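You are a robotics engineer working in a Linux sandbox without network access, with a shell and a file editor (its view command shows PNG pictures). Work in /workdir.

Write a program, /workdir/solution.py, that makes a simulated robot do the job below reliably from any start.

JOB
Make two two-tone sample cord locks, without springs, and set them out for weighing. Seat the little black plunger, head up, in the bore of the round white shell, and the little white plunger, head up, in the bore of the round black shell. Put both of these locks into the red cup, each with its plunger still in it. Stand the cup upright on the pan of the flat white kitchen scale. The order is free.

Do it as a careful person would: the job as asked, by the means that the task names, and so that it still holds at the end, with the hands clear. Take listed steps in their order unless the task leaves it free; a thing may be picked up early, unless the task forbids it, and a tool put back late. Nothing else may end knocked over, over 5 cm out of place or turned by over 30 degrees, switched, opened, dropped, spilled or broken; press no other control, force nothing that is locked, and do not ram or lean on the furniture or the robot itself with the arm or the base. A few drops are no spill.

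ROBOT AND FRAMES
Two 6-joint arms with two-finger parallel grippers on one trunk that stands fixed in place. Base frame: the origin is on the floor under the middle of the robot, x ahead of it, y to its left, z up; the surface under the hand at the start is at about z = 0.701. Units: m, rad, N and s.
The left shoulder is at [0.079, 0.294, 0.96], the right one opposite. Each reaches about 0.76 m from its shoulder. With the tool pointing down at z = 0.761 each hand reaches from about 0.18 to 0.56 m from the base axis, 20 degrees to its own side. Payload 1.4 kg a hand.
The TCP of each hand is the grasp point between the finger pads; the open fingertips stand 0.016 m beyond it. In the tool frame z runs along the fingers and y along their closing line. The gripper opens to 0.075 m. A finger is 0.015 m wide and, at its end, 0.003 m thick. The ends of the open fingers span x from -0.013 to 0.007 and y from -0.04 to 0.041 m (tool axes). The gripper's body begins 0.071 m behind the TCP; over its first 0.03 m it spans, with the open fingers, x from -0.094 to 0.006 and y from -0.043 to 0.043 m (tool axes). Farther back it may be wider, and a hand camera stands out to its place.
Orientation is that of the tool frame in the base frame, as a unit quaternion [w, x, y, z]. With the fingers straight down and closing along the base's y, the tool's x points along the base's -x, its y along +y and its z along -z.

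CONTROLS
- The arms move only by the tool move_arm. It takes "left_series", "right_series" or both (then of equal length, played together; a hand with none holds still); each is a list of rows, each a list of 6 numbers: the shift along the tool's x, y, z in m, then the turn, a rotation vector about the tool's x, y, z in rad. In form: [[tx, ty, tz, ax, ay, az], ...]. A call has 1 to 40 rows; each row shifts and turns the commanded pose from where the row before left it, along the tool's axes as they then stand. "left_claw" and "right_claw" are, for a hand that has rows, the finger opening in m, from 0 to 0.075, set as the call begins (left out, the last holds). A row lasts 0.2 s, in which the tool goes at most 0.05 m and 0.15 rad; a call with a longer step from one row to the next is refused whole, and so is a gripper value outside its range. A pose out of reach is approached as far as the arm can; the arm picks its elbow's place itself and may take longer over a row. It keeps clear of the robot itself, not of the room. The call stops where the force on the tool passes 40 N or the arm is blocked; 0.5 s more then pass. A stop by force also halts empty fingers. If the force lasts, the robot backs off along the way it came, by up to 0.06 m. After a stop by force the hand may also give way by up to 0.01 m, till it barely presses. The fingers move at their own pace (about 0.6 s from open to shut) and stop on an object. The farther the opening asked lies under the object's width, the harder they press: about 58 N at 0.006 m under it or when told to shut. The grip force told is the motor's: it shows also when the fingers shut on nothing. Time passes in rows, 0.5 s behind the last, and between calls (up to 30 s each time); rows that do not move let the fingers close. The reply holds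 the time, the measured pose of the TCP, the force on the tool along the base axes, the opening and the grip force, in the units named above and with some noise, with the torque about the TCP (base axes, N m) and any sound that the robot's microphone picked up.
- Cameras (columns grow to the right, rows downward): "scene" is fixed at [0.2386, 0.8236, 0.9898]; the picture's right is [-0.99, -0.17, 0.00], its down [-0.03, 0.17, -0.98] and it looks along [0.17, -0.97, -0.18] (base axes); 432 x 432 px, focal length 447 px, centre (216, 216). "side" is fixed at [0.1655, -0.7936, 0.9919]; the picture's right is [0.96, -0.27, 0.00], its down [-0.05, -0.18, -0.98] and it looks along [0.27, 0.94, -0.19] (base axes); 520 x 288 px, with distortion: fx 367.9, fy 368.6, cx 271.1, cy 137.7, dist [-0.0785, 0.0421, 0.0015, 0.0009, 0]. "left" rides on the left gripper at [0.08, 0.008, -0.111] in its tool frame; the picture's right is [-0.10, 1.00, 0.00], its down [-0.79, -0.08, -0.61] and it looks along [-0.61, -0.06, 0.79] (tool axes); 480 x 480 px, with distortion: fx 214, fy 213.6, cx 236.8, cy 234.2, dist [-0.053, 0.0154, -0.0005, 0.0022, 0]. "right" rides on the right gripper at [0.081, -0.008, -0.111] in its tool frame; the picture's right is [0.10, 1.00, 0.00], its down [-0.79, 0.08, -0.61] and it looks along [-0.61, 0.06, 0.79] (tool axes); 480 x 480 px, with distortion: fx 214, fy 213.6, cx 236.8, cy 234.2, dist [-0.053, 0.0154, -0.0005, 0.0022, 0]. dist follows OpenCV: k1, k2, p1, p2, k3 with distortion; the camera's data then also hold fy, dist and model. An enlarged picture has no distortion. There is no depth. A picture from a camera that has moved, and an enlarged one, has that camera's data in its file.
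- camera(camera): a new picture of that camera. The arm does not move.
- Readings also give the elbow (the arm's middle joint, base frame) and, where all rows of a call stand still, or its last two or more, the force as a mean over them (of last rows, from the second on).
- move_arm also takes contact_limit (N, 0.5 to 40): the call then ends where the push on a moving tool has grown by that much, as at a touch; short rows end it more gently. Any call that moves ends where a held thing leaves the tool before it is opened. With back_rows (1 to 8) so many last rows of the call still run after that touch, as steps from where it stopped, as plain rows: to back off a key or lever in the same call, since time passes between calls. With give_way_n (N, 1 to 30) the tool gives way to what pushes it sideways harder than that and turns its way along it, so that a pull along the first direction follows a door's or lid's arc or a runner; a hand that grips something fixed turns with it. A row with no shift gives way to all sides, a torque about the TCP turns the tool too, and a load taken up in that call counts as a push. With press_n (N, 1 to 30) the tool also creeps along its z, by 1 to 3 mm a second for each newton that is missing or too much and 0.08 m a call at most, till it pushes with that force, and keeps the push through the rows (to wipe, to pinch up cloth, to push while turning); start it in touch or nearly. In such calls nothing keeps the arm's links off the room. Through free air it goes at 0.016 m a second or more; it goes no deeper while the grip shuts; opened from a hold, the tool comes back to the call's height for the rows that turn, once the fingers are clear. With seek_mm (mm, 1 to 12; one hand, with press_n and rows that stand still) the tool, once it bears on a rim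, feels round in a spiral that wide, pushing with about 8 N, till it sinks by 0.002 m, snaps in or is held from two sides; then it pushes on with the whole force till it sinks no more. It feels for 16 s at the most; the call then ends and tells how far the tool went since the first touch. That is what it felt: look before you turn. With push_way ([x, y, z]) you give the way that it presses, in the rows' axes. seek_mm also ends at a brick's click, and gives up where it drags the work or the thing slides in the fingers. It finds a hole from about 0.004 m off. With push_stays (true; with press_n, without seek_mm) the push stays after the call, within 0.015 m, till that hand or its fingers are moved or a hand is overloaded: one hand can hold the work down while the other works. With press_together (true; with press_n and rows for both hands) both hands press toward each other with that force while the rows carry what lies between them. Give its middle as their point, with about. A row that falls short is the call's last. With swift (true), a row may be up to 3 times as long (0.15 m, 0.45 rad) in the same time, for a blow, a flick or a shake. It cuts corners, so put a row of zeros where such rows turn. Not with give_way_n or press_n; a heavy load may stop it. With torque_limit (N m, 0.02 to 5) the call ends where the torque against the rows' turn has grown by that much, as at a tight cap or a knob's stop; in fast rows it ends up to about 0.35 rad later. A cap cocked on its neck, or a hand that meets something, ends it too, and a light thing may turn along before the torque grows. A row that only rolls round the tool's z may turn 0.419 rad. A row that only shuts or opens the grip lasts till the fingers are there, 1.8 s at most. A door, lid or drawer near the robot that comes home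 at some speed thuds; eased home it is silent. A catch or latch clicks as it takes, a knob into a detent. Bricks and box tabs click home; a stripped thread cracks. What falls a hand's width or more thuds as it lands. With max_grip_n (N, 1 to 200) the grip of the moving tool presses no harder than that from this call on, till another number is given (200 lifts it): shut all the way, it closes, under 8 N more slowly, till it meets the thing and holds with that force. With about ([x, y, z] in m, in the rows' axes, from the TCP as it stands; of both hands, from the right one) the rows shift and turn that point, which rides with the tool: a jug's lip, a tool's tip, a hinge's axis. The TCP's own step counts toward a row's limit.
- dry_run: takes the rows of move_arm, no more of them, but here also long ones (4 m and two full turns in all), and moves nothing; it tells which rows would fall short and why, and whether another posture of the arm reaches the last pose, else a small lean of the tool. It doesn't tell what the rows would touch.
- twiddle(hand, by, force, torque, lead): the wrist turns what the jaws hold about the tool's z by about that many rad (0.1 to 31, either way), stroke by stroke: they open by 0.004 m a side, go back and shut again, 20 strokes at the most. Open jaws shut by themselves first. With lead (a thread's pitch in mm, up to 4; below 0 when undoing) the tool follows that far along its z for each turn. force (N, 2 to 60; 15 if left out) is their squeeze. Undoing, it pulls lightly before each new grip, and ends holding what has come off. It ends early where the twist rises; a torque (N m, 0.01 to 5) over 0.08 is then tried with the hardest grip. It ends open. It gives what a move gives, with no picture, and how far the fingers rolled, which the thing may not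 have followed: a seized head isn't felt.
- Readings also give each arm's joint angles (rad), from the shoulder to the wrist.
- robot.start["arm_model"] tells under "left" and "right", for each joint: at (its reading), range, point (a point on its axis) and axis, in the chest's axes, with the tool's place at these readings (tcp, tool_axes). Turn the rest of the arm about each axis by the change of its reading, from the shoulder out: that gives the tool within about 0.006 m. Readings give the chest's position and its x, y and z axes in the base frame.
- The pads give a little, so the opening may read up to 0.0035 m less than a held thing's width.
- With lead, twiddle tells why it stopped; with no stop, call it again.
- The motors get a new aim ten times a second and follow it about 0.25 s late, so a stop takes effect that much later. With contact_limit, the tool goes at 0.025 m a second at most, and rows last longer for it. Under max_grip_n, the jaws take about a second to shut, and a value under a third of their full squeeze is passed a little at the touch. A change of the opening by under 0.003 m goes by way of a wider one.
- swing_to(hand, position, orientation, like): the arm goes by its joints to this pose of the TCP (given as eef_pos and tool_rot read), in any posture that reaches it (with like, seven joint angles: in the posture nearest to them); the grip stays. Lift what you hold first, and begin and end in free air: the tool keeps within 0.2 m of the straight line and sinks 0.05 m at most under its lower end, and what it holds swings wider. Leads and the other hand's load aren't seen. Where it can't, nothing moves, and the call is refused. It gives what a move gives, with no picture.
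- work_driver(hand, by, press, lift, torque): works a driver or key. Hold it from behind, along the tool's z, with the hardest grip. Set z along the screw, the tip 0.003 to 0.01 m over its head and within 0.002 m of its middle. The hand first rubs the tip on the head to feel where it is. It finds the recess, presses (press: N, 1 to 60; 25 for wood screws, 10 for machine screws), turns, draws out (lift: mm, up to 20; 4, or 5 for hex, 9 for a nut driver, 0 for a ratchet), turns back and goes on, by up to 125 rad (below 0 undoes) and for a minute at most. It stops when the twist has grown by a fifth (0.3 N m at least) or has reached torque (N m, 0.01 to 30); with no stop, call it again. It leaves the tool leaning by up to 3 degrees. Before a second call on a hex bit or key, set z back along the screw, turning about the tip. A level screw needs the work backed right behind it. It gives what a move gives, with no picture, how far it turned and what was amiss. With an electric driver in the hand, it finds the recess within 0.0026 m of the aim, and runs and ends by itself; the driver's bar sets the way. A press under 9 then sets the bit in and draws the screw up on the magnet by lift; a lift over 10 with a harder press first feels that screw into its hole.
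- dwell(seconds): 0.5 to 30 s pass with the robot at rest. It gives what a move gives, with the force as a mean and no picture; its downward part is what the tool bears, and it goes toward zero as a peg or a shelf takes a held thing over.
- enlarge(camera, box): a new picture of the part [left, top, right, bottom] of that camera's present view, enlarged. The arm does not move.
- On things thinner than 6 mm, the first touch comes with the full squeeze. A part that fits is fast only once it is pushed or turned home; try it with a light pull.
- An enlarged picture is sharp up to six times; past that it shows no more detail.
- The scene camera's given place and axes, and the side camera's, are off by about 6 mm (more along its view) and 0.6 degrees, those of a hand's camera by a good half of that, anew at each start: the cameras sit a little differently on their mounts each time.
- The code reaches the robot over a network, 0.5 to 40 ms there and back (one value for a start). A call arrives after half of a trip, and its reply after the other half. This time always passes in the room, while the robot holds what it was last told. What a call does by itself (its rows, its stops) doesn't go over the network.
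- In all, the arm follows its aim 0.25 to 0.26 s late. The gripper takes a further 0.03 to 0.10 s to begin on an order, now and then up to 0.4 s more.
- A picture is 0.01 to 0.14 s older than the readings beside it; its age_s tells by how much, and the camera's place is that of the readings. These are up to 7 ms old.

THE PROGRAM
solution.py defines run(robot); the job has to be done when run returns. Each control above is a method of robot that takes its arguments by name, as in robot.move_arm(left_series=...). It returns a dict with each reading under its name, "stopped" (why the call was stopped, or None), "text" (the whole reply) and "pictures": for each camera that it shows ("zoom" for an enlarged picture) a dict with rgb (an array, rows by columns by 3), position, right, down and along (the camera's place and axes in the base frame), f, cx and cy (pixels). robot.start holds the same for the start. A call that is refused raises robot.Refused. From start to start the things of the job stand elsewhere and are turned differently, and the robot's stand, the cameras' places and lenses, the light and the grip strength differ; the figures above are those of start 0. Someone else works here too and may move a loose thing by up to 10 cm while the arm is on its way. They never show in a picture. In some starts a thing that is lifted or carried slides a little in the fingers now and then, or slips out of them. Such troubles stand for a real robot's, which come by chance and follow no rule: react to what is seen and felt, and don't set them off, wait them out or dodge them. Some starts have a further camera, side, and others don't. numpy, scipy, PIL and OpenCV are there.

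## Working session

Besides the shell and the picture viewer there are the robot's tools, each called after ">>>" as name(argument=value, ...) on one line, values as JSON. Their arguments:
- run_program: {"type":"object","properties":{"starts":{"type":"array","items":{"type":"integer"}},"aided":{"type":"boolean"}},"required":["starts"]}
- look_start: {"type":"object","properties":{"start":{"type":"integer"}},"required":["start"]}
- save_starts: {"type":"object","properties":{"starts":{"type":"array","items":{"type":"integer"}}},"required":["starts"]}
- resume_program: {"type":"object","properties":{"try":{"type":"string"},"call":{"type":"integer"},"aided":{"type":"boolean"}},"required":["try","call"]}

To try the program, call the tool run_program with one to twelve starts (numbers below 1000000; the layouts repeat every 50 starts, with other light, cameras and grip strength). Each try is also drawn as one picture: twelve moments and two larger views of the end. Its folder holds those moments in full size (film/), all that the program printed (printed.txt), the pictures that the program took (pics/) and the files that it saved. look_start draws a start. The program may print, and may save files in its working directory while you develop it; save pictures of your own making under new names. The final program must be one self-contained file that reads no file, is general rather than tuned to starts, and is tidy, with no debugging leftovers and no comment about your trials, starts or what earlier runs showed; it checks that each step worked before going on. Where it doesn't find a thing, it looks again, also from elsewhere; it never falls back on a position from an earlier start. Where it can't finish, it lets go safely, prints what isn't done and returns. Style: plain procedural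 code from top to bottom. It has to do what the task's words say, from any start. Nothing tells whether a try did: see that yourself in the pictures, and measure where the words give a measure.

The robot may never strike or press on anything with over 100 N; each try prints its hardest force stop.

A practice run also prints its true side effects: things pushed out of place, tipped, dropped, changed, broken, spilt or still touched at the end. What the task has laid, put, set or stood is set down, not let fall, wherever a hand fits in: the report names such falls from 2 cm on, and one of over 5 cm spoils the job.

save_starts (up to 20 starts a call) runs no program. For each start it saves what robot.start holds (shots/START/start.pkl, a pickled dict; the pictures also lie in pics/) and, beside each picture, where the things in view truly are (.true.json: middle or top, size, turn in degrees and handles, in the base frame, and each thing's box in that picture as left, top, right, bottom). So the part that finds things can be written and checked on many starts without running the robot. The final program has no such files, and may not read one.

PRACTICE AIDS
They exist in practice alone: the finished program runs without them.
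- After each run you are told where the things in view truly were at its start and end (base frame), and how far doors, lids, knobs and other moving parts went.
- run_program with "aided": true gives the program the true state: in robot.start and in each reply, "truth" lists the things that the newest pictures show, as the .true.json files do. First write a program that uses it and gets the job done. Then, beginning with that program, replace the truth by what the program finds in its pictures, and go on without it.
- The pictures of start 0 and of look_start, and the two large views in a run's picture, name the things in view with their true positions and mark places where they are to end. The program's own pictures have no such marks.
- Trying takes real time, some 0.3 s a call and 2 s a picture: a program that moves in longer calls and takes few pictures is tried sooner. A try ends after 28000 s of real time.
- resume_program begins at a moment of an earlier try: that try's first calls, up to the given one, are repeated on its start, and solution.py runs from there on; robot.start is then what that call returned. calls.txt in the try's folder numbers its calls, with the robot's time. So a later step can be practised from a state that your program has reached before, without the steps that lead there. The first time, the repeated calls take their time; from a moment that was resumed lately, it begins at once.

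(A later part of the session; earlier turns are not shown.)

```bash
cd /workdir/dev/src; cat 75_cup.py 80_run.py
```

```text
# ---------------------------------------------------------------- filling and moving the cup

CUP_FLOOR = 0.002
CUP_SPOTS = ((0.012, 0.55), (-0.01, 0.21))  # how far beyond the cup's middle each lock goes, and the tilt that fits there
CUP_REACH = 0.046  # how deep under the rim the fingers can take a lock's middle
PINCH_DEPTH, PINCH_ROLL = 0.017, 0.16


def filling_stance(job, arm, name):
    """The stance in which a lock stands in the cup, across from the lock that is already there."""
    others = [spot for tone, spot in job["filled"].items() if tone != name[1]]
    ahead, tilt = CUP_SPOTS[len(others)]
    floor = np.r_[job["cup"]["place"][:2], TABLE + CUP_HEIGHT - CUP_REACH + GRIP_AT["shell"]]
    yaws = [yaw for yaw in yaws_at(arm, floor) if all(np.linalg.norm(ahead * heading(yaw) - spot) > 0.0215 for spot in others)]
    targets = [np.r_[floor + ahead * heading(yaw), yaw, tilt, 0.0] for yaw in yaws]
    return best_of(arm, targets, obstacles(job, "cup", name)) if targets else (np.inf, None)


def find_cup(job, arm):
    """Finds the cup from near by, and tells how far it is from where it was thought to be."""
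    before = job["cup"]["place"]
    job["cup"] = measure_cup(job, arm, before) or job["cup"] | {"lost": True}
    if "lost" in job["cup"] and not note_cup(job, arm, wide_view(job, arm)):
        log(job, "NO CUP")
        return np.inf
    log(job, "  cup", job["cup"]["place"] * 1000, job["cup"]["up"] * 57, job["cup"]["share"])
    return np.linalg.norm((job["cup"]["place"] - before)[:2])


def put_in_cup(job, tone):
    """Lowers a lock into the cup as far as the fingers fit, and lets it go there."""
    name = ("shell", tone)
    ahead, tilt = CUP_SPOTS[len(job["filled"])]
    cost, arm, tilt = easiest(job, lambda arm, tilt: 0.5 * part_stance(job, arm, name, tilt)[0] + filling_stance(job, arm, name)[0], 0, [tilt])
    log(job, "FILL", tone, cost, arm["hand"], tilt)
    if cost > job["patience"] + 0.5:
        if min(filling_stance(job, arm, name)[0] for arm in job["arms"]) < job["patience"]:
            return shift_part(job, name, job["arms"])
        job["patience"] += 2
        return clear_cup(job)
    if not pick_up(job, arm, name, tilt):
        return
    for _ in range(4):
        cost, target = filling_stance(job, arm, name) if known(job, "cup") and ready(job, arm) else (np.inf, None)
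        if cost == np.inf or not travel(job, arm, shifted(target, (CUP_REACH + 0.03) * UP), name) or not still_held(job, arm):
            return
        if find_cup(job, arm) < 0.02:
            break
    else:
        return
    spot = ahead * heading(target[3])
    at = lambda depth: carrying(arm, target, job["cup"]["place"] + spot - depth * job["cup"]["up"], job["cup"]["up"])
    go(job, arm, at(-0.018), at(0.012), stride=0.015)
    if not still_held(job, arm) or find_cup(job, arm) > 0.01:
        return lift(job, arm, HOVER)
    go(job, arm, at(0.022), at(CUP_REACH), stride=0.008)
    log(job, "  depth", (1000 * (job["cup"]["place"] + spot - held_place(arm)) @ tool_axes(target[3])).round(1))
    truth(job, arm, "low")
    open_fingers(job, arm, WIDTH["shell"] + 0.005)
    lift(job, arm, CUP_HEIGHT + 0.015)
    truth(job, arm, "out")
    job["filled"][tone] = spot
    del job["parts"][name]


def peering_stance(job, arm, point):
    """A stance from which the hand's camera looks steeply down on a point."""
    choices = []
    for slant in (0.0, 0.1, 0.2, 0.3):
        for spin in np.arange(-1.8, 1.81, 0.3):
            axes = tool_axes(bearing(arm, point), slant) @ turn([0, 0, spin])
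            target = stance_of(point - axes @ (arm["eye"] + [0, 0, 0.24]), axes)
            choices.append((stance_cost(arm, target, obstacles(job), 0.0) + 20 * slant ** 2, target))
    return cheapest(choices)


def look_into_cup(job):
    """Notes which locks are in the cup, if a camera can get over it."""
    heads = lambda: job["cup"]["place"] - (CUP_HEIGHT - CUP_FLOOR - 2 * BALL_BELOW) * job["cup"]["up"]
    for _ in range(3):
        cost, arm, _ = easiest(job, lambda arm, _: peering_stance(job, arm, heads())[0], 0, [0.0])
        if cost == np.inf:
            return
        take_turn(job, arm)
        log(job, "PEER", cost, arm["hand"])
        travel(job, arm, peering_stance(job, arm, heads())[1])
        moved = find_cup(job, arm)
        if moved == np.inf:
            return
        if moved < 0.035:
            picture = close_up(job, arm, (heads() - camera_pose(arm)[0]) @ camera_pose(arm)[1], 110)
            trace("peer", picture, shell_outline(in_camera(picture, heads()), UP))
            truth(job, arm, "peer")
            job["filled"] = locks_in_cup(picture, heads())
            pickle.dump((picture, heads(), job["cup"]["up"]), open("peer.pkl", "wb"))  # DBG
            return


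def pan_middle(job):
    return job["scale"]["middle"] + 0.018 * heading(job["scale"]["yaw"])


def ground_under(job, place):
    """The height of the scale's top if a place is over the scale, else that of the table."""
    inside = job["scale"] and np.all(np.abs((place - job["scale"]["middle"]) @ turn([0, 0, job["scale"]["yaw"]]))[:2] < [SCALE_LENGTH / 2, SCALE_WIDTH / 2])
    return TABLE + SCALE_HEIGHT * bool(inside)


def pinch_stance(place, yaw, tilt, side):
    """The stance in which the fingers hold the side wall of a cup whose rim's middle is at a place."""
    wall = side * (CUP - PINCH_DEPTH * np.tan(PINCH_ROLL) - 0.001) * heading(yaw + np.pi / 2)
    return np.r_[place + wall + 0.008 * np.sin(tilt) * heading(yaw) - PINCH_DEPTH * UP, yaw, tilt, -side * PINCH_ROLL]


def plan_cup_move(job, spot, arms):
    """The arm and the two stances for taking the cup to a spot, as (cost, arm, first, second)."""
    things = [obstacles(job, "cup"), obstacles(job, "cup", "scale")]
    rims = [np.r_[place[:2], ground_under(job, place) + CUP_HEIGHT] for place in (job["cup"]["place"], spot)]
    choices = []
    for arm in arms:
        for tilt in (0.3, 0.5, 0.65, 0.75, 0.85, 0.92):
            for side in (-1, 1):
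                ends = [best_of(arm, [pinch_stance(rim, yaw, tilt, side) for yaw in yaws_at(arm, rim)[4:-4]], near, HOVER) for rim, near in zip(rims, things)]
                choices.append((ends[0][0] + ends[1][0] + 2 * tilt ** 2, arm, ends[0][1], ends[1][1]))
    return cheapest(choices)


def holds_cup(job, arm):
    """Whether the hand's camera sees red where the wall of the held cup should be."""
    picture, held = wide_view(job, arm), arm["held"]
    rings = [ring(held["middle"] - depth * held["axis"], held["axis"], CUP - 0.16 * depth, np.linspace(-0.5, 0.5, 9), arm["eye"] - held["middle"])[0]
             for depth in (0.012, 0.018, 0.024)]
    across, down = np.clip(np.round(pixels(picture, tool_to_camera(arm, np.vstack(rings)))).astype(int), 0, 479).T
    red = (shades(np.log(picture["rgb"][down, across] + 4.0))[2] > 0.4).mean()
    trace("holds %.2f" % red, picture, [(tool_to_camera(arm, points), points) for points in rings])
    log(job, "  holds", float(red))
    job["cup"]["place"] = held_place(arm)
    return red > 0.6


def pinch_cup(job, arm, target):
    """Takes the cup by its side wall."""
    pinch = lambda: pinch_stance(job["cup"]["place"], *target[3:5], -np.sign(target[5]))
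    if not travel(job, arm, hovering(target, HIGH)) or find_cup(job, arm) > 0.035:
        return False
    if not go(job, arm, shifted(pinch(), 0.06 * UP)) or find_cup(job, arm) > 0.012:
        return False
    go(job, arm, shifted(pinch(), 0.035 * UP), pinch(), stride=0.012)
    log(job, "  pinch miss", (1000 * (pinch() - stance(arm))[:3] @ tool_axes(target[3])).round(1))
    middle = job["cup"]["place"] + tool_axes(target[3])[:, 1] * ((stance(arm) - pinch())[:3] @ tool_axes(target[3])[:, 1])
    for opening in (0.0132, 0.0099, 0.0066, 0.0033):  # shut at once, the fingers would jolt the light cup
        stand_still(job, arm, 2, max_grip_n=GENTLE_GRIP, **{arm["hand"] + "_claw": opening})
    shut_fingers(job, arm, GRIP)
    log(job, "  pinched", arm["opening"] * 1000)
    place, axes = pose(arm)
    arm["held"] = {"name": "cup", "middle": (middle - place) @ axes, "axis": job["cup"]["up"] @ axes}
    truth(job, arm, "pinched")
    return True


def move_cup(job, spot, arms=None):
    """Stands the cup on a spot."""
    cost, arm, first, second = plan_cup_move(job, spot, arms or job["arms"])
    log(job, "MOVE CUP", spot, cost, arm["hand"], first, second)
    if cost == np.inf:
        return
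    if not (ready(job, arm) and pinch_cup(job, arm, first)):
        return arm["failed"].append(first)
    rim = np.r_[spot[:2], ground_under(job, spot) + CUP_HEIGHT]
    lift(job, arm, 0.028 + max(0.0, ground_under(job, spot) - ground_under(job, job["cup"]["place"])))
    truth(job, arm, "cup lifted")
    if holds_cup(job, arm):
        travel(job, arm, carrying(arm, second, rim + 0.028 * UP), "cup")
        truth(job, arm, "cup over")
    if holds_cup(job, arm):
        lift(job, arm, -0.01)
        touch_down(job, arm)
        truth(job, arm, "cup down %s" % (stance(arm)[:3] * 1000).round())
        job["cup"]["place"] = held_place(arm)
    else:
        arm["failed"].append(first)
    open_fingers(job, arm, OPENING)
    truth(job, arm, "cup opened %s" % (stance(arm)[:3] * 1000).round())
    lift(job, arm, HOVER)
    truth(job, arm, "cup left %s" % (stance(arm)[:3] * 1000).round())
    go(job, arm, shifted(stance(arm), (HIGH - HOVER) * UP - 0.02 * heading(stance(arm)[3])))
    truth(job, arm, "cup set")


def clear_cup(job):
    """Stands the cup where both hands reach it with ease."""
    move_cup(job, free_spot(job, job["arms"], CUP, job["cup"]["place"], "cup"))


def view_scale(job, arm):
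    """Looks at the scale from high up, and tells whether the cup stands upright on its pan."""
    take_turn(job, arm)
    way = bearing(arm, pan_middle(job))
    views = [np.r_[pan_middle(job)[:2] - back * heading(way)[:2], TABLE + 0.19, way, tilt, 0.0] for back, tilt in ((0.1, 0.6), (0.16, 0.6), (0.22, 0.6))]
    view = next((view for view in views if inverse(arm, *stance_pose(view), margin=0.08) is not None), None)
    if view is None:
        return False
    swing(job, arm, view, claw=0.075)
    picture = wide_view(job, arm)
    note_obstacles(job, picture, near=True)
    seen = note_scale(job, picture)
    if not note_cup(job, arm, picture):
        return False
    off = (job["cup"]["place"] - CUP_HEIGHT * job["cup"]["up"] - pan_middle(job)) @ turn([0, 0, job["scale"]["yaw"]])
    log(job, "  OFF", seen, (off * 1000).round(), job["cup"]["up"] * 57)
    return np.abs(off[:2]).max() < 0.035 and off[2] > -0.011 and job["cup"]["up"][2] > 0.98


def cup_to_scale(job):
    """Stands the cup on the scale's pan, and tells whether it is then seen to stand there."""
    def spot(arm):
        away = (pan_middle(job) - arm["points"][0]) * [1, 1, 0]
        return pan_middle(job) - unit(away) * np.clip(np.linalg.norm(away) - 0.6, 0.0, 0.02)

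    cost, arm, _, second = cheapest(plan_cup_move(job, spot(arm), [arm]) for arm in job["arms"])
    log(job, "SCALE", cost, arm["hand"], second)
    if cost == np.inf:
        clear_cup(job)
        return False
    if view_scale(job, arm):
        return True
    move_cup(job, spot(arm), [arm])
    return view_scale(job, arm)


# ---------------------------------------------------------------- the job

def start_job(robot):
    job = {"robot": robot, "reply": robot.start, "arms": [make_arm(robot.start, hand) for hand in HANDS],
           **blank_table(),
           "doubted": [],  # places at which a part seemed to be, but couldn't be worked at
           "filled": {},  # the locks in the cup, by their shells' tones, and where in it they stand
           "stages": dict.fromkeys(OTHER, "apart"), "snapped": False, "weighed": False,
           "patience": 0}  # how awkward a stance may be before things are shifted to make it easier
    for arm in job["arms"]:
        mount_camera(arm, robot.start["pictures"][arm["hand"]])
    return job


def at_hand(job, name):
    """Whether a part is found, and where a hand can get at it. The cup is moved if it stands in the way."""
    for _ in range(3):
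        if not known(job, name):
            break
        if any(part_stance(job, arm, name, tilt)[0] < np.inf for tilt in TILTS for arm in job["arms"]):
            return True
        if np.linalg.norm((job["parts"][name]["place"] - job["cup"]["place"])[:2]) < 2 * CUP:
            clear_cup(job)
        else:
            doubt(job, name)
    return False


def make_lock(job, tone):
    """Takes the lock with the shell of this tone, step by step, from wherever it has got to into the cup."""
    shell, plunger = ("shell", tone), ("plunger", OTHER[tone])
    job.update(patience=2, snapped=False, pushes=0)
    for _ in range(16):
        if job["snapped"] or job["pushes"] == 2:
            job["stages"][tone] = "latched" if job["snapped"] else "pushed"
            job["parts"].pop(plunger, None)
        if not known(job, "cup"):
            return
        free_hands(job)
        if tone in job["filled"] or not at_hand(job, shell):
            return
        if job["stages"][tone] == "apart" and not known(job, plunger):
            job["stages"][tone] = "entered"  # if it is nowhere else, it may have fallen into the bore
        if job["stages"][tone] == "entered":
            push_home(job, tone)
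        elif job["stages"][tone] != "apart":
            put_in_cup(job, tone)
        elif at_hand(job, plunger):
            enter_plunger(job, tone)
        else:
            return


def do_job(job):
    survey(job)
    for _ in range(2):
        for tone in OTHER:
            make_lock(job, tone)
        free_hands(job)
        if known(job, "cup"):
            look_into_cup(job)
        if len(job["filled"]) == 2:
            break
    for _ in range(5):
        if not job["weighed"] and known(job, "cup") and known(job, "scale"):
            job["weighed"] = cup_to_scale(job)


def let_go(job):
    """Sets down what the hands still hold, and takes them out of the way."""
    for arm in job["arms"]:
        if arm["held"] and arm["held"]["name"] == "cup":
            touch_down(job, arm)
            open_fingers(job, arm, OPENING)
    free_hands(job)
    for arm in job["arms"]:
        park(job, arm)


def run(robot):
    job = start_job(robot)
    try:
        do_job(job)
    except robot.Refused as refusal:
        print("The robot refused a move:", refusal)
    except TimeoutError: print("CAP"); return  # DBG
    finally: dump()  # DBG
    let_go(job)
    for tone in OTHER:
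        if job["stages"][tone] != "latched":
            print(f"Not done: the {OTHER[tone]} plunger was not heard to latch in the {tone} shell.")
        if tone not in job["filled"]:
            print(f"Not done: the lock with the {tone} shell is not seen in the cup.")
    if not job["weighed"]:
        print("Not done: the cup is not seen to stand on the scale's pan.")
```

```bash
cd /workdir/dev/src; cat 60_plan.py 65_search.py
```

```text
# ---------------------------------------------------------------- choosing stances and ways

# The hand as balls (x, y, z, radius) in the tool's frame; a finger's y counts from its pad.
FINGER_BALLS = np.array([[0.0, 0.002, 0.01, 0.007], [-0.008, 0.003, -0.008, 0.014], [-0.005, 0.01, -0.03, 0.013],
                         [-0.035, 0.008, -0.033, 0.015], [-0.004, 0.018, -0.048, 0.013], [-0.04, 0.018, -0.05, 0.013],
                         [-0.08, 0.018, -0.052, 0.013]])
BODY_BALLS = np.array([[-0.008, 0.03, -0.08, 0.015], [-0.045, 0.03, -0.08, 0.015], [-0.08, 0.03, -0.08, 0.015],
                       [-0.03, 0.0, -0.135, 0.048], [0.05, 0.0, -0.13, 0.012], [0.094, 0.004, -0.127, 0.016]])
SIGHT_BALLS = np.array([[0.025, 0.0, -0.025, 0.008], [0.043, 0.0, -0.055, 0.008], [0.055, 0.0, -0.072, 0.006]])  # the camera's view of the tips
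OPENING = 0.03
HOVER, HIGH = 0.04, 0.09  # heights from which the hand looks at a thing; the second clears all that stands on the table
BEAM_FRONT, BEAM_TOP = 0.158, 0.868  # the robot's own cross beam


def hand_balls(opening):
    half = np.vstack([FINGER_BALLS + [0, opening / 2, 0, 0], BODY_BALLS])
    return np.vstack([half, half * [1, -1, 1, 1]])


def held_balls(held):
    if held is None:
        return np.zeros((0, 4))
    if held["name"] != "cup":
        return np.array([[*held["middle"], BALL]])
    rings = [ring(held["middle"] - depth * held["axis"], held["axis"], radius, np.arange(0, 6.2, 0.52), held["middle"])[0]
             for depth, radius in ((0.008, CUP - 0.008), (0.032, CUP - 0.011), (CUP_HEIGHT - 0.008, CUP - 0.014))]
    return np.column_stack([np.vstack(rings), np.full(36, 0.008)])


def obstacles(job, *skip):
    """What stands on the table, as upright cylinders (x, y, radius, height), but for the named things."""
    things = [job["bowls"], job["box"]]
    things += [[[*part["place"][:2], 0.011, 0.02]] for name, part in job["parts"].items() if name not in skip]
    if job["cup"] is not None and "cup" not in skip:
        things.append([[*job["cup"]["place"][:2], CUP + 0.002, CUP_HEIGHT]])
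    if job["scale"] is not None and "scale" not in skip:
        for along in np.linspace(-0.07, 0.07, 4):
            things += [[[*(job["scale"]["middle"] + turn([0, 0, job["scale"]["yaw"]]) @ [along, across, 0])[:2], 0.045, SCALE_HEIGHT + 0.002]]
                       for across in (-0.045, 0.0, 0.045)]
    return np.vstack(things)


def clearance(place, axes, balls, things):
    """How far the hand is from the things and the table, and how far from the robot's beam."""
    middles, radii = place + balls[:, :3] @ axes.T, balls[:, 3]
    aside = np.linalg.norm(middles[:, None, :2] - things[:, :2], axis=2) - things[:, 2]
    above = middles[:, 2:] - TABLE - things[:, 3]
    gaps = np.hypot(np.maximum(aside, 0), np.maximum(above, 0)) + np.minimum(np.maximum(aside, above), 0) - radii[:, None]
    table = (middles[:, 2] - TABLE - radii)[balls[:, 2] < -0.04].min()
    beam = np.hypot(np.maximum(middles[:, 0] - BEAM_FRONT, 0), np.maximum(middles[:, 2] - BEAM_TOP, 0)) - radii
    return min(gaps.min(initial=1.0), table), beam.min()


def bearing(arm, place):
    away = place - arm["points"][0]
    return np.arctan2(away[1], away[0])


def hovering(target, rise=HOVER):
    """The stance over a target from which the camera sees the target past the fingers."""
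    return shifted(target, rise * UP + (0.026 - 0.4 * rise) * heading(target[3]))


def stance_cost(arm, target, things, rise=HIGH):
    """How awkward a stance is: near other things or the arm's limits, turned far from the arm's plane, or like one that failed."""
    place, axes = stance_pose(target)
    room, beam = clearance(place, axes, hand_balls(OPENING), things)
    if room < 0.004 or beam < 0.003 or clearance(place, axes, SIGHT_BALLS, things)[0] < 0:
        return np.inf
    q, above = inverse(arm, place, axes, margin=0.08), stance_pose(hovering(target, rise))
    if q is None or inverse(arm, *above, q) is None or clearance(*above, hand_balls(OPENING), things[:0])[1] < 0.003:
        return np.inf
    crowded = 4 * max(0, 1 - room / 0.03) ** 2 + 4 * max(0, 1 - beam / 0.035) ** 2
    strained = 5 * max(0, 1.6 - q[2]) ** 2 + 3 * max(0, q[2] - 2.4) ** 2 + 0.4 * wrap(target[3] - bearing(arm, place)) ** 2
    return crowded + strained + sum(np.exp(-np.sum(((target - failed) / np.repeat([0.04, 0.4], 3)) ** 2)) for failed in arm["failed"])


def cheapest(choices):
    return min(choices, key=lambda choice: choice[0])


def yaws_at(arm, point):
    return bearing(arm, point) + np.arange(-1.8, 1.81, 0.15)


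def best_of(arm, targets, things, rise=HIGH):
    """The least awkward of some stances, as (cost, stance)."""
    return cheapest((stance_cost(arm, target, things, rise), target) for target in targets)


def best_stance(arm, point, tilt, things, extra=lambda yaw: 0.0):
    """The least awkward stance with the fingertips at a point, given an extra cost for each yaw, as (cost, stance)."""
    choices = [(extra(yaw), np.r_[point, yaw, tilt, 0.0]) for yaw in yaws_at(arm, point)]
    return cheapest((cost if cost == np.inf else cost + stance_cost(arm, target, things), target) for cost, target in choices)


def free_spot(job, arms, radius, near, *skip):
    """A place on the bare mat, away from other things, that these arms reach with ease."""
    things, places = obstacles(job, *skip), GRID[::5, ::5].reshape(-1, 2)
    mat = cv2.morphologyEx(np.uint8(job["bare"]), cv2.MORPH_CLOSE, disc(0.02))
    bare, inside = ((ndimage.distance_transform_edt(cells) * CELL)[::5, ::5].ravel() - radius for cells in (job["bare"], mat))
    gaps = (np.linalg.norm(places[:, None] - things[:, :2], axis=2) - things[:, 2] - 0.6 * things[:, 3]).min(axis=1) - radius
    cost = 100 * (inside < 0.02) + 4 * np.maximum(0, 1 - bare / 0.025) ** 2 + 4 * np.maximum(0, 1 - gaps / 0.05) ** 2
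    cost += (np.maximum(0, 0.33 + 1.5 * radius - places[:, 0]) / 0.05) ** 2 + (np.linalg.norm(places - near[:2], axis=1) / 0.25) ** 2
    for arm in arms:
        cost += ((np.linalg.norm(places - arm["points"][0][:2], axis=1) - 0.35) / 0.1) ** 2
    return np.r_[places[cost.argmin()], TABLE]


def travel(job, arm, target, *skip):
    """Takes the hand to a stance by the lowest way that is clear; an empty hand goes high, and half open."""
    here, things = stance(arm), obstacles(job, *skip)
    balls = np.vstack([hand_balls(max(arm["opening"], OPENING * (not arm["held"]))), held_balls(arm["held"])])
    needed = np.min([(0.028, 0.02), clearance(*stance_pose(here), balls, things), clearance(*stance_pose(target), balls, things)], axis=0) - 0.003
    lowest = 0.0 if arm["held"] or np.linalg.norm((target - here)[:3]) < 0.08 else 0.1
    for height in np.arange(lowest, 0.21, 0.02):
        ends = [np.r_[end[:2], max(end[2], TABLE + height), end[3:]] for end in (here, target)]
        middle = (ends[0] + ends[1]) / 2
        for via in ([], [np.r_[max(middle[0], 0.35), middle[1:]]]):
            path = glide(arm, [ends[0], *via, ends[1], target])
            if path is not None and all(np.all(clearance(*forward(arm, q)[:2], balls, things) >= needed) for q in path):
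                return follow(job, arm, path, claw=OPENING)
    log(job, "NO WAY", here, target)
    return False


def swing(job, arm, target, **options):
    """Lifts the hand and takes it by its joints to a stance high over the table."""
    here = stance(arm)
    for out in (0.0, 0.04, 0.08):
        lift = glide(arm, [np.r_[here[:2] - out * heading(bearing(arm, here[:3]))[:2], max(here[2], TABLE + 0.17), here[3:]]])
        if lift is not None:
            break
    path = lift or [arm["q"]]
    return follow(job, arm, path + sweep(arm, path[-1], inverse(arm, *stance_pose(target))), **options)


def park(job, arm):
    side = np.sign(arm["points"][0][1])
    if not arm["parked"]:
        arm["parked"] = swing(job, arm, np.array([0.3, 0.4 * side, 0.95, 0.3 * side, 0.0, 0.0]))


def take_turn(job, arm):
    """Gets the other arm out of the way."""
    for other in job["arms"]:
        if other is not arm:
            park(job, other)


# ---------------------------------------------------------------- searching

# Stances from which a hand looks over the table: x, y toward its own side, z, yaw toward its own side, tilt.
OUTLOOKS = [(0.33, 0.14, 0.91, 0.0, 0.0), (0.46, 0.15, 0.91, 0.0, 0.5)]
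FURTHER_OUTLOOKS = [(0.4, 0.0, 0.86, -0.5, 0.1), (0.33, 0.22, 0.85, -1.2, 0.1), (0.5, 0.05, 0.88, -0.4, 0.45), (0.42, 0.3, 0.88, 0.2, 0.1)]


def blank_table():
    """What is known of the table before the first look."""
    return {"parts": {}, "cup": None, "scale": None, "bowls": np.zeros((0, 4)), "box": np.zeros((0, 4)), "bare": np.zeros(GRID.shape[:2], bool)}


def on_other_thing(job, place):
    things = obstacles(job, *job["parts"])
    return np.any(np.linalg.norm(things[:, :2] - place[:2], axis=1) < things[:, 2] - 0.012)


def note_obstacles(job, picture, near=False):
    """Notes the bowl, the box and the bare mat; what a near picture shows of them replaces what was known."""
    job["bare"] |= bare_mat(picture)
    box = [[*place, 0.012, BOX_HEIGHT] for place in spot_box(picture)]
    if near and box:
        cells = tuple(np.round((job["box"][:, :2] - CORNER) / CELL).astype(int).T)
        job["box"] = job["box"][~(top_view(picture, 0.0)[1] & top_view(picture, BOX_HEIGHT)[1])[cells]]
    job["box"] = np.vstack([job["box"]] + box)
    score, middle, _ = spot_bowl(picture)
    if score > 0.4:
        others = job["bowls"][np.linalg.norm(job["bowls"][:, :2] - middle, axis=1) > 0.07 * near]
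        job["bowls"] = np.vstack([others, [*middle, BOWL + 0.003, BOWL_HEIGHT]])
    log(job, " bowl ", score, job["bowls"][:, :2].tolist(), len(job["box"]))


def note_scale(job, picture, best=False):
    """Notes the scale if it shows or, with best, if it shows more clearly than before."""
    score, middle, yaw = spot_scale(picture)
    log(job, "  scale", score, middle, yaw)
    if score > (job["scale"]["score"] if best and job["scale"] else 0.25):
        job["scale"] = {"score": score, "middle": middle, "yaw": yaw}
    return score > 0.25


def note_cup(job, arm, picture):
    for _, guess in spot_cups(picture)[:2]:
        cup = measure_cup(job, arm, guess)
        log(job, "cup", guess * 1000, cup and (cup["place"] * 1000, cup["up"] * 57, round(cup["share"], 2)))
        if cup and abs(cup["place"][2] - guess[2]) < 0.04:
            job["cup"] = cup
            return True
    return False


def note_parts(job, arm, picture, wanted, near=None):
    """Looks for the wanted parts among the blobs of a wide picture, and returns those that it finds."""
    blobs = [(clearness, place) for tone in {tone for _, tone in wanted} for clearness, place in small_blobs(picture, tone)
             if clearness > 0.5 and not on_other_thing(job, place) and np.linalg.norm(place - picture["eye"]) < 0.5]
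    if near is not None:
        blobs = [(clearness + 3 * (np.linalg.norm(place - near) < 0.04), place) for clearness, place in blobs if np.linalg.norm(place - near) < 0.16]
    found, tried = {}, []
    for _, place in sorted(blobs, key=lambda blob: -blob[0]):
        if len(tried) >= 5 + len(wanted) or all(name in found for name in wanted):
            break
        if any(np.linalg.norm(place - other) < 0.008 for other in tried) or any(np.linalg.norm(place - other) < 0.02 for other in job["doubted"]):
            continue
        tried.append(place)
        part = examine(job, arm, place)
        log(job, "  blob", (place * 1000).round(), part and (part["kind"], part["tone"], (part["place"] * 1000).round(), round(float(part["share"]), 2), round(float(part["ratio"]), 2)))
        if part and (part["kind"], part["tone"]) in wanted:
            found.setdefault((part["kind"], part["tone"]), part)
    job["parts"].update(found)
    return found


def look_over(job, arm, outlook):
    side = np.sign(arm["points"][0][1])
    x, y, z, yaw, tilt = outlook
    take_turn(job, arm)
    swing(job, arm, np.array([x, y * side, z, yaw * side, tilt, 0.0]), claw=0.075)
    return wide_view(job, arm)


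def sighting_misses(values, arms, sightings, names):
    """How badly the sightings agree with some offsets of the joints and places of the things, in units of their noise."""
    offsets, spots = values[:12].reshape(2, 6), values[12:].reshape(-1, 2)
    misses = [values[:12] / 0.035]
    for index, picture, name, thing in sightings:
        eye, axes = camera_pose(arms[index], picture["q"] + offsets[index])
        height = CUP_HEIGHT if name == "cup" else STANDS[name[0]]
        miss, view = eye + axes @ thing["place"] - np.r_[spots[names.index(name)], TABLE + height], axes @ unit(thing["place"])
        misses.append((miss - 0.5 * view * (view @ miss)) / 0.003)
        if name == "cup":
            misses.append((axes @ thing["up"])[:2] / 0.017)
    return np.concatenate(misses)


def calibrate(job, sightings):
    """Finds the offsets of the joints with which all that the hands saw stands level on the table, each thing in one place."""
    spots = {name: in_room(picture, thing["place"])[:2] for _, picture, name, thing in sightings}
    values = np.concatenate([np.zeros(12), *spots.values()])
    for loss in ("soft_l1", "cauchy"):
        values = least_squares(sighting_misses, values, loss=loss, f_scale=2.0, x_scale=0.01, args=(job["arms"], sightings, list(spots))).x
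    for arm, offset in zip(job["arms"], values[:12].reshape(2, 6)):
        arm.update(offset=offset, q=arm["q"] + offset, aim=arm["aim"] + offset)
    log(job, "CALIBRATED", values[:12] * 57, np.sqrt(np.mean(sighting_misses(values, job["arms"], sightings, list(spots))[12:] ** 2)), len(sightings))


def survey(job):
    """Looks over the whole table with both hands, and corrects their readings by what they see."""
    views, sightings = [], []
    for index, arm in list(enumerate(job["arms"]))[::-1]:
        for outlook in OUTLOOKS:
            picture = look_over(job, arm, outlook)
            views.append((arm, picture))
            note_obstacles(job, picture)
            note_scale(job, picture, best=True)
            seen = {"cup": job["cup"]} if note_cup(job, arm, picture) else {}
            for name, thing in (seen | note_parts(job, arm, picture, PARTS)).items():
                sightings.append((index, picture, name, thing | {"place": in_camera(picture, thing["place"]), "up": thing["up"] @ picture["axes"]}))
    sightings.sort(key=lambda sighting: sighting[3]["share"])
    calibrate(job, [sighting for sighting in sightings if sighting[3]["share"] > 0.62])
    job.update(blank_table())
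    for arm, picture in views:
        picture["eye"], picture["axes"] = camera_pose(arm, picture["q"] + arm["offset"])
        note_obstacles(job, picture)
        note_scale(job, picture, best=True)
    for _, picture, name, thing in sightings:
        thing.update(place=in_room(picture, thing["place"]), up=picture["axes"] @ thing["up"])
        if name == "cup":
            job["cup"] = thing
        elif not on_other_thing(job, thing["place"]):
            job["parts"][name] = thing


def search(job, name):
    """Looks for a part, the cup or the scale from one outlook after the other."""
    log(job, "SEARCH", name)
    for outlooks in (OUTLOOKS, FURTHER_OUTLOOKS):
        for arm in sorted(job["arms"], key=lambda arm: arm["parked"]):
            for outlook in outlooks:
                picture = look_over(job, arm, outlook)
                if name == "scale" and note_scale(job, picture) or name == "cup" and note_cup(job, arm, picture):
                    return True
                if name in PARTS and note_parts(job, arm, picture, [name]):
                    return True
    return False


def doubt(job, name):
    """Forgets a part, so that the next search looks elsewhere first."""
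    job["doubted"].append(job["parts"].pop(name)["place"])


def known(job, name):
    """Whether a thing's place is known, after a search if need be."""
    thing = job["parts"].get(name) if name in PARTS else job[name]
    if thing is not None and "lost" not in thing or search(job, name):
        return True
    doubted, job["doubted"] = job["doubted"], []
    return bool(doubted) and search(job, name)
```

```bash
cd /workdir/dev; cat src/50_scene.py; cat t66.py; cat t48.py; cat exp_e.py; cat lib.py; cat lg.sh
```

```text
# ---------------------------------------------------------------- finding things in wide pictures

CELL = 0.002
CORNER = np.array([0.1, -0.5])
GRID = CORNER + CELL * np.stack(np.mgrid[:400, :500], axis=-1)


def top_view(picture, height):
    """A wide picture's colours (as logarithms) on a level plane, and which cells it shows."""
    local = in_camera(picture, np.dstack([GRID, np.full(GRID.shape[:2], TABLE + height)]))
    local[..., 2] = np.maximum(local[..., 2], 1e-3)
    across, down = np.moveaxis(pixels(picture, local).astype(np.float32), -1, 0)
    rgb = cv2.GaussianBlur(picture["rgb"].astype(np.float32), (0, 0), 0.5)
    colour = cv2.remap(rgb, across, down, cv2.INTER_LINEAR, borderMode=cv2.BORDER_REPLICATE)
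    seen = cv2.remap(picture["open"].astype(np.uint8), across, down, cv2.INTER_NEAREST) > 0
    return cv2.GaussianBlur(np.log(colour + 4), (0, 0), 0.6), seen


def shades(colour):
    """Brightness, warmth and redness."""
    red, green, blue = np.moveaxis(colour, -1, 0)
    return (red + green + blue) / 3, (red + green) / 2 - blue, red - green


def disc(radius):
    size = 2 * int(round(radius / CELL)) + 1
    return cv2.getStructuringElement(cv2.MORPH_ELLIPSE, (size, size))


def mean_within(values, radius):
    return cv2.filter2D(values.astype(np.float32), -1, disc(radius) / np.float32(disc(radius).sum()))


def greyish(colour, seen):
    """The cells that are light and grey, as the mat is."""
    light, warmth, redness = shades(colour)
    grey = seen & (np.abs(warmth) < 0.35) & (np.abs(redness) < 0.25)
    return grey & (light > np.percentile(light[grey], 90) - 0.8) if grey.any() else grey


def bare_mat(picture):
    """The cells that show the bare mat. The floor beside the table is grey too, but browner and grainier."""
    colour, seen = top_view(picture, 0.0)
    light, _, redness = shades(colour)
    grey = greyish(colour, seen)
    if not grey.any():
        return grey
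    tint = np.median(redness[grey & (light >= np.percentile(light[grey], 80))])
    smooth = np.hypot(*np.gradient(cv2.GaussianBlur(light, (0, 0), 0.8))) < 0.035
    grain = cv2.medianBlur(np.uint8(1000 * np.minimum(np.abs(light - cv2.GaussianBlur(light, (0, 0), 2)), 0.2)), 11) / 1000
    return ndimage.binary_opening(grey & smooth & (grain < 0.016) & (np.abs(cv2.medianBlur(redness, 5) - tint) < 0.045), iterations=2)


def small_blobs(picture, tone, height=0.008):
    """Small black or white things on grey ground, as (clearness, place), the clearest first."""
    colour, seen = top_view(picture, height)
    light, warmth, redness = shades(colour)
    grey = ndimage.binary_erosion(greyish(colour, seen))
    if not grey.any():
        return []
    if tone == "black":
        usable = ndimage.binary_erosion(seen & (np.abs(warmth) < 0.45) & (np.abs(redness) < 0.3))
        level = -cv2.GaussianBlur(light, (0, 0), 0.8) / 0.55
    else:
        plain = seen & (np.abs(warmth - np.median(warmth[grey])) < 0.25) & (np.abs(redness - np.median(redness[grey])) < 0.2)
        usable = ndimage.binary_erosion(plain, iterations=2) & (cv2.morphologyEx(np.uint8(grey), cv2.MORPH_CLOSE, disc(0.01)) > 0)
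        weight = usable * np.exp(light)
        level = cv2.GaussianBlur(warmth * weight, (0, 0), 1.2) / (cv2.GaussianBlur(weight, (0, 0), 1.2) + 1e-6) / 0.02
    peaks = usable & (level == cv2.dilate(np.where(usable, level, -np.inf).astype(np.float32), disc(0.004)))
    angles = np.linspace(0, 2 * np.pi, 24, endpoint=False)
    around = np.round(11 * np.column_stack([np.cos(angles), np.sin(angles)])).astype(int)
    blobs = []
    for cell in np.argwhere(peaks[12:-12, 12:-12]) + 12:
        spots = tuple((cell + around).T)
        ground = level[spots][grey[spots] & usable[spots]]
        rise = level[tuple(cell)] - np.percentile(ground, 85) if len(ground) >= 8 else 0.0
        if rise > 1:
            near = np.s_[cell[0] - 10:cell[0] + 11, cell[1] - 10:cell[1] + 11]
            labels, _ = ndimage.label((level[near] > level[tuple(cell)] - 0.5 * rise) & usable[near])
            blob = labels == labels[10, 10]
            if 5 < blob.sum() < 170:
                blobs.append((min(rise, 3) * (len(ground) / seen[spots].sum()) ** 1.3, np.r_[GRID[near][blob].mean(axis=0), TABLE + height]))
    blobs.sort(key=lambda blob: -blob[0])
    return [blob for index, blob in enumerate(blobs) if all(np.linalg.norm(blob[1] - other[1]) > 0.012 for other in blobs[:index])]


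def best_cell(score):
    cell = np.unravel_index(score.argmax(), score.shape)
    return float(score[cell]), GRID[cell]


def spot_bowl(picture):
    """How clearly the steel bowl's rim shows, and its middle."""
    colour, seen = top_view(picture, BOWL_HEIGHT)
    _, warmth, redness = shades(colour)
    likely = (mean_within(seen & (redness < -0.4), 0.09) < 0.01) & (mean_within(seen & (warmth > 0.4), 0.07) > 0.05)
    offsets = CELL * np.stack(np.mgrid[-60:61, -60:61], axis=-1)
    distance = np.linalg.norm(offsets, axis=2) + 1e-9
    field, found = edge_field(*np.gradient(colour, axis=(0, 1)), seen, 0.04, 1.0), []
    for radius in BOWL * np.arange(0.88, 1.1, 0.025):
        rim = np.exp(-0.5 * ((distance - radius) / CELL) ** 2)
        kernels = [np.float32(part * rim / rim.sum()) for part in doubled(offsets / distance[..., None])]
        score = sum(cv2.filter2D(part, -1, kernel, borderType=cv2.BORDER_CONSTANT) for part, kernel in zip(field, kernels))
        found.append(best_cell(score * likely) + (radius,))
    return max(found, key=lambda match: match[0])


def spot_box(picture):
    """Places on which the blue box stands."""
    inside = True
    for height in (0.0, BOX_HEIGHT):
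        colour, seen = top_view(picture, height)
        _, warmth, redness = shades(colour)
        blue = cv2.morphologyEx(np.uint8(seen & (redness < -0.5) & (warmth < -0.3)), cv2.MORPH_OPEN, disc(0.004)) > 0
        labels, count = ndimage.label(ndimage.binary_dilation(blue, iterations=15))
        hull = np.zeros(blue.shape, np.uint8)
        if count:
            largest = 1 + np.argmax(ndimage.sum(blue, labels, np.arange(1, count + 1)))
            cv2.fillConvexPoly(hull, cv2.convexHull(np.int32(np.argwhere(blue & (labels == largest))[:, ::-1])), 1)
        inside = inside & (hull > 0)
    return GRID[::5, ::5][inside[::5, ::5]]


def spot_cups(picture):
    """The middles of red things of the cup's size that stand on the mat, the likeliest first."""
    colour, seen = top_view(picture, CUP_HEIGHT)
    _, warmth, redness = shades(colour)
    red = ndimage.binary_fill_holes(seen & (redness > 0.45) & (redness > 0.9 * warmth))
    grey = greyish(colour, seen)
    labels, count = ndimage.label(red)
    depth = ndimage.distance_transform_edt(red) * CELL
    cups = []
    for label in range(1, count + 1):
        blob = labels == label
        radius, middle = best_cell(depth * blob)
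        if 0.5 * CUP < radius < 1.3 * CUP and blob.sum() * CELL ** 2 < 9 * CUP ** 2:
            around = ndimage.binary_dilation(blob, iterations=10) & ~blob & seen
            cups.append((grey[around].mean() - abs(radius / CUP - 1), np.r_[middle, TABLE + CUP_HEIGHT]))
    return sorted((cup for cup in cups if cup[0] > 0), key=lambda cup: -cup[0])


def rectangle(length, width, count):
    """Points and normals along the straight sides of a rectangle round the origin."""
    points, normals = [], []
    for normal in np.array([[1, 0], [0, 1], [-1, 0], [0, -1]]):
        side = normal[::-1] * np.linspace(-0.42, 0.42, count)[:, None] + normal / 2
        points.append(side * [length, width])
        normals.append(np.tile(normal, (count, 1)))
    return np.vstack(points), np.vstack(normals)


def spot_scale(picture):
    """How clearly the scale shows, its middle, and the heading from its display to its pan.

    Each black spot is tried as the tare button, with the scale's edges and its grey display round it."""
    colour, seen = top_view(picture, SCALE_HEIGHT)
    field, light = edge_field(*np.gradient(colour, axis=(0, 1)), seen, 0.04, 1.5), shades(colour)[0]
    body, display = rectangle(SCALE_LENGTH, SCALE_WIDTH, 24), rectangle(0.024, 0.06, 10)
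    points = np.vstack([body[0] - BUTTON, display[0] - [0, BUTTON[1]]])
    normals = np.vstack([body[1], display[1]])
    frames = np.array([display[0] + gap * display[1] - [0, BUTTON[1]] for gap in (-0.005, 0.006)])
    sizes = np.array([[along, across] for along in (0.92, 0.96, 1.0, 1.04, 1.08) for across in (0.94, 1.0, 1.06)])
    best = (0.0, None, 0.0)
    for _, button in small_blobs(picture, "black", SCALE_HEIGHT)[:12]:
        for yaw in np.arange(-np.pi, np.pi, 0.035):
            flat = turn([0, 0, yaw])[:2, :2]
            at = lambda values, spots: ndimage.map_coordinates(values, np.moveaxis((button[:2] + spots @ flat.T - CORNER) / CELL, -1, 0), order=0)
            inside, outside = at(light, frames)
            if np.mean((outside - inside > 0.08) & (outside - inside < 0.8)) > 0.5:
                edges = sum(at(part, points * sizes[:, None]) * weights for part, weights in zip(field, doubled(normals @ flat.T)))
                best = max(best, (edges.mean(axis=1).max(), button - np.r_[flat @ BUTTON, 0], yaw), key=lambda match: match[0])
    return best
exec(open('/workdir/dev/lib.py').read())
import itertools,re
D=[d for d in pickle.load(open('/tmp/near.pkl','rb')) if d['fit'] and d['kind']=='shell']
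def face(top,axis):
    c=np.linspace(0,2*np.pi,60,endpoint=False);return [ring(top,axis,FACE,c,top),ring(top,axis,DIMPLE,c[::2],top)]
def head_height(p,shell):
    mid=in_camera(p,shell['place']);ax=UP@p['axes'];fr=p['axes'].T
    out=lambda v:face(mid+v@p['axes'],ax)
    hs=np.arange(0.008,0.0195,0.0003);sc=[agreement(p,out(h*UP)) for h in hs]
    starts=[hs[i] for i in np.argsort(sc)[::-1][:1]]+[0.0096,0.0146]
    return max((fit_outline(p,out,h*UP,[0.0002,0.0002,0.002],(4,3,2)) for h in starts),key=lambda f:f[1])
R=[]
for r,g in itertools.groupby(D,lambda d:d['run']):
    ev=[(int(re.search(r'#(-?\d+)',l).group(1)),k) for l in open('runs/'+r+'/log.txt') for k in('LET GO','heard: snap','SEAT','depth') if k in l and not 'thud' in l]
    for d in g:
        last=[k for i,k in ev if i<d['i']];st=last[-1] if last else 'SEAT';p=d['picture']
        if p['eye'][2]<0.86 or (st=='SEAT' and d['i']%3): continue
        v,s=head_height(p,d['fit']);R.append(dict(run=r,i=d['i'],st=st,tone=d['tone'],h=1000*v[2],s=s,eye=p['eye'][2],im=draw(p,face(in_camera(p,d['fit']['place']+v),UP@p['axes']),w=75,k=1,gamma=0.6)));p.pop('field',None);p.pop('channels',None)
pickle.dump(R,open('/tmp/head.pkl','wb'))
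for st in('SEAT','LET GO','heard: snap'):
    for t in('black','white'):
        S=[x for x in R if x['st']==st and x['tone']==t];print(st,t,len(S),'share',np.percentile([x['s'] for x in S],[0,5,25,50,75,95,100]),'h',np.percentile([x['h'] for x in S],[0,5,25,50,75,95,100]))
exec(open('/workdir/dev/lib.py').read())
def trace(*a): pass
def hole_scores(picture, kind, middle, axis, ways):
    limb, scores = shell_outline(middle, axis)[0][0], []
    for way in ways:
        across = unit(np.cross(axis, way))
        frame, score = np.array([np.cross(across, axis), across, axis]), 0.0
        for line, slack in hole_lines(kind):
            outward = line * [1, 1, kind == "shell"]
            score += edge_support(picture, middle + line @ frame, outward @ frame @ unit(middle) < slack * np.linalg.norm(outward, axis=1))
        scores.append(score * middle[2] / picture["f"])
    return np.reshape(scores, (2, -1)).sum(axis=0)

def measure_lying(picture, guess, reach):
    middle=in_camera(picture,guess);along=lambda yaw:heading(yaw)@picture['axes']
    outline=lambda v:plunger_outline(v[:3],along(v[3]))
    starts=[]
    for yaw in np.arange(0,np.pi,np.pi/12):
        shift=best_shifts(picture,outline(np.r_[middle,yaw]),int(reach*picture['f']/middle[2]),1)[0]
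        starts.append(np.r_[ray(picture,pixels(picture,middle)+shift)*middle[2],yaw])
    starts.sort(key=lambda v:-agreement(picture,outline(v)))
    values,share=max((fit_outline(picture,outline,v,[0.01]*3+[0.15]) for v in starts[:3]),key=lambda f:f[1])
    other=np.r_[values[:3]+0.0015*along(values[3]),values[3]+np.pi]
    ends=[]
    for v in (values,other):
        ways=ring(np.zeros(3),along(v[3]),1.0,np.radians(np.arange(0,360,6)),UP@picture['axes'])[0]
        ends.append(hole_scores(picture,'plunger',v[:3],along(v[3]),ways).max())
    v=(values,other)[int(ends[1]>ends[0])]
    return v,share,ends,outline(v)
if __name__=='__main__':
  ims=[]
  for r in sorted(glob.glob('runs/049*/drop.pkl')):
    o=''
    for d in pickle.load(open(r,'rb')):
        p=d['picture'];g=np.array(d['truth']['centre'])
        if '34' in r: 
            w,_,_,_=measure_lying(p,g,0.028);g=np.r_[in_room(p,w[:3])[:2],g[2]]
        t=time.time();v,share,ends,cur=measure_lying(p,g,0.014);t=time.time()-t
        u=measure_plunger(p,g,0.014)
        o+=('\n' if d['k']==0 else '')+'%.2f/%.2f y%d m%.1f z%d | '%(share,u['share'] if u else 0,np.degrees(wrap(v[3])),1000*abs(ends[0]-ends[1]),1000*in_room(p,v[:3])[2])
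        im=draw(p,cur,w=90,k=1);at=pixels(p,v[:3]);h=pixels(p,v[:3]+0.009*heading(v[3])@p['axes'])-outline_in_picture(p,cur)[0].mean(0)+90
        cv2.circle(im,tuple(int(x) for x in h),4,(0,255,0),-1);ims.append(cv2.resize(im,(140,140)))
    print(r[9:-9],o)
  print(t);sheet(ims,10)


def true_of(job,arm,kind,near):
    T=[t for t in order(job,'camera',camera=arm['hand'])['truth'] if t['name']=='cord lock '+kind]
    return min(T,key=lambda t:np.linalg.norm(np.array(t['centre'])[:2]-near[:2]),default=None)


def do_job(job):
    survey(job)
    D=[];rng=np.random.default_rng(int(1e4*abs(job['arms'][0]['q'][0])))
    for name in [("plunger","black"),("plunger","white"),("shell","black"),("shell","white")]:
        for attempt in range(2):
            if name not in job['parts']: break
            cost,arm,tilt=easiest(job,lambda arm,tilt:part_stance(job,arm,name,tilt)[0],12)
            if cost==np.inf or not pick_up(job,arm,name,tilt): break
            spot=free_spot(job,[arm],0.03,held_place(arm),name)
            _,target=best_stance(arm,grip_point(name[0],spot),tilt,obstacles(job,name))
            h=rng.uniform(0.02,0.05)
            travel(job,arm,shifted(target,h*UP)+[0,0,0,0,attempt*(0.6 if name[0]=='plunger' else 0.85),0],name)
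            open_fingers(job,arm,OPENING);lift(job,arm,0.03)
            t=true_of(job,arm,name[0],spot)
            print(name,attempt,round(h,3),t and ((1000*(np.array(t['centre'])-spot)).round(),t['tilt'],t['yaw']))
            if t is None: break
            job['parts'][name].update(place=np.array(t['centre']),near=None)
            if t['tilt']>20:
                for k,(rise,tl,dy) in enumerate([(0.19,0,0),(HIGH,0,0),(HOVER,0,0),(HOVER,0.2,1.0),(HOVER,-0.45,-1.0)]):
                    p=job['parts'][name]['place']
                    tg=np.r_[grip_point(name[0],p),bearing(arm,p)+dy,tl,0]
                    if not travel(job,arm,hovering(tg,rise) if k else shifted(tg,0.19*UP-0.05*heading(tg[3]))): continue
                    pic=look_at(job,arm,p);wide=wide_view(job,arm) if k<2 else None
                    D.append(dict(name=name,picture=pic,wide=wide,truth=t,k=k,stance=stance(arm)))
                break
    pickle.dump(D,open('drop.pkl','wb'))
import pickle,glob,time,sys,os
for f in sorted(glob.glob('/workdir/dev/src/[1-8]*.py')): exec(open(f).read())
np.set_printoptions(linewidth=200,suppress=True,precision=2)
def draw(z,curves,w=100,k=2,hidden=None,gamma=1.0,at0=None):
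    at,_=outline_in_picture(z,curves);c=(at.mean(0) if at0 is None else np.array(at0)).round().astype(int).clip(0,479)
    a=cv2.copyMakeBorder(z['rgb'][...,::-1],w,w,w,w,0)[c[1]:c[1]+2*w,c[0]:c[0]+2*w]
    a=(255*(a/255.)**gamma).astype(np.uint8)
    a=cv2.resize(a,None,fx=k,fy=k,interpolation=cv2.INTER_CUBIC)
    if hidden is not None: at=at[~hidden(at)]
    for p in at[::2]: cv2.circle(a,tuple(np.round((p-c+w+0.5)*k-0.5).astype(int)),0,(0,0,255),-1)
    return a
def sheet(ims,cols,name='view/a.png'):
    ims=list(ims)
    while len(ims)%cols: ims.append(ims[0]*0)
    cv2.imwrite(name,np.vstack([np.hstack(ims[i:i+cols]) for i in range(0,len(ims),cols)]))
#!/bin/sh
# lg.sh rundir [pattern to keep]
grep -v "blob\| bowl \|[0-9] cup \[" $1/log.txt | grep "${2:-.}" | sed 's/  */ /g; s/, /,/g; s/\[ /[/g; s/ \]/]/g; s/np.float64//g; s/array//g' | cut -c1-${W:-190}
```

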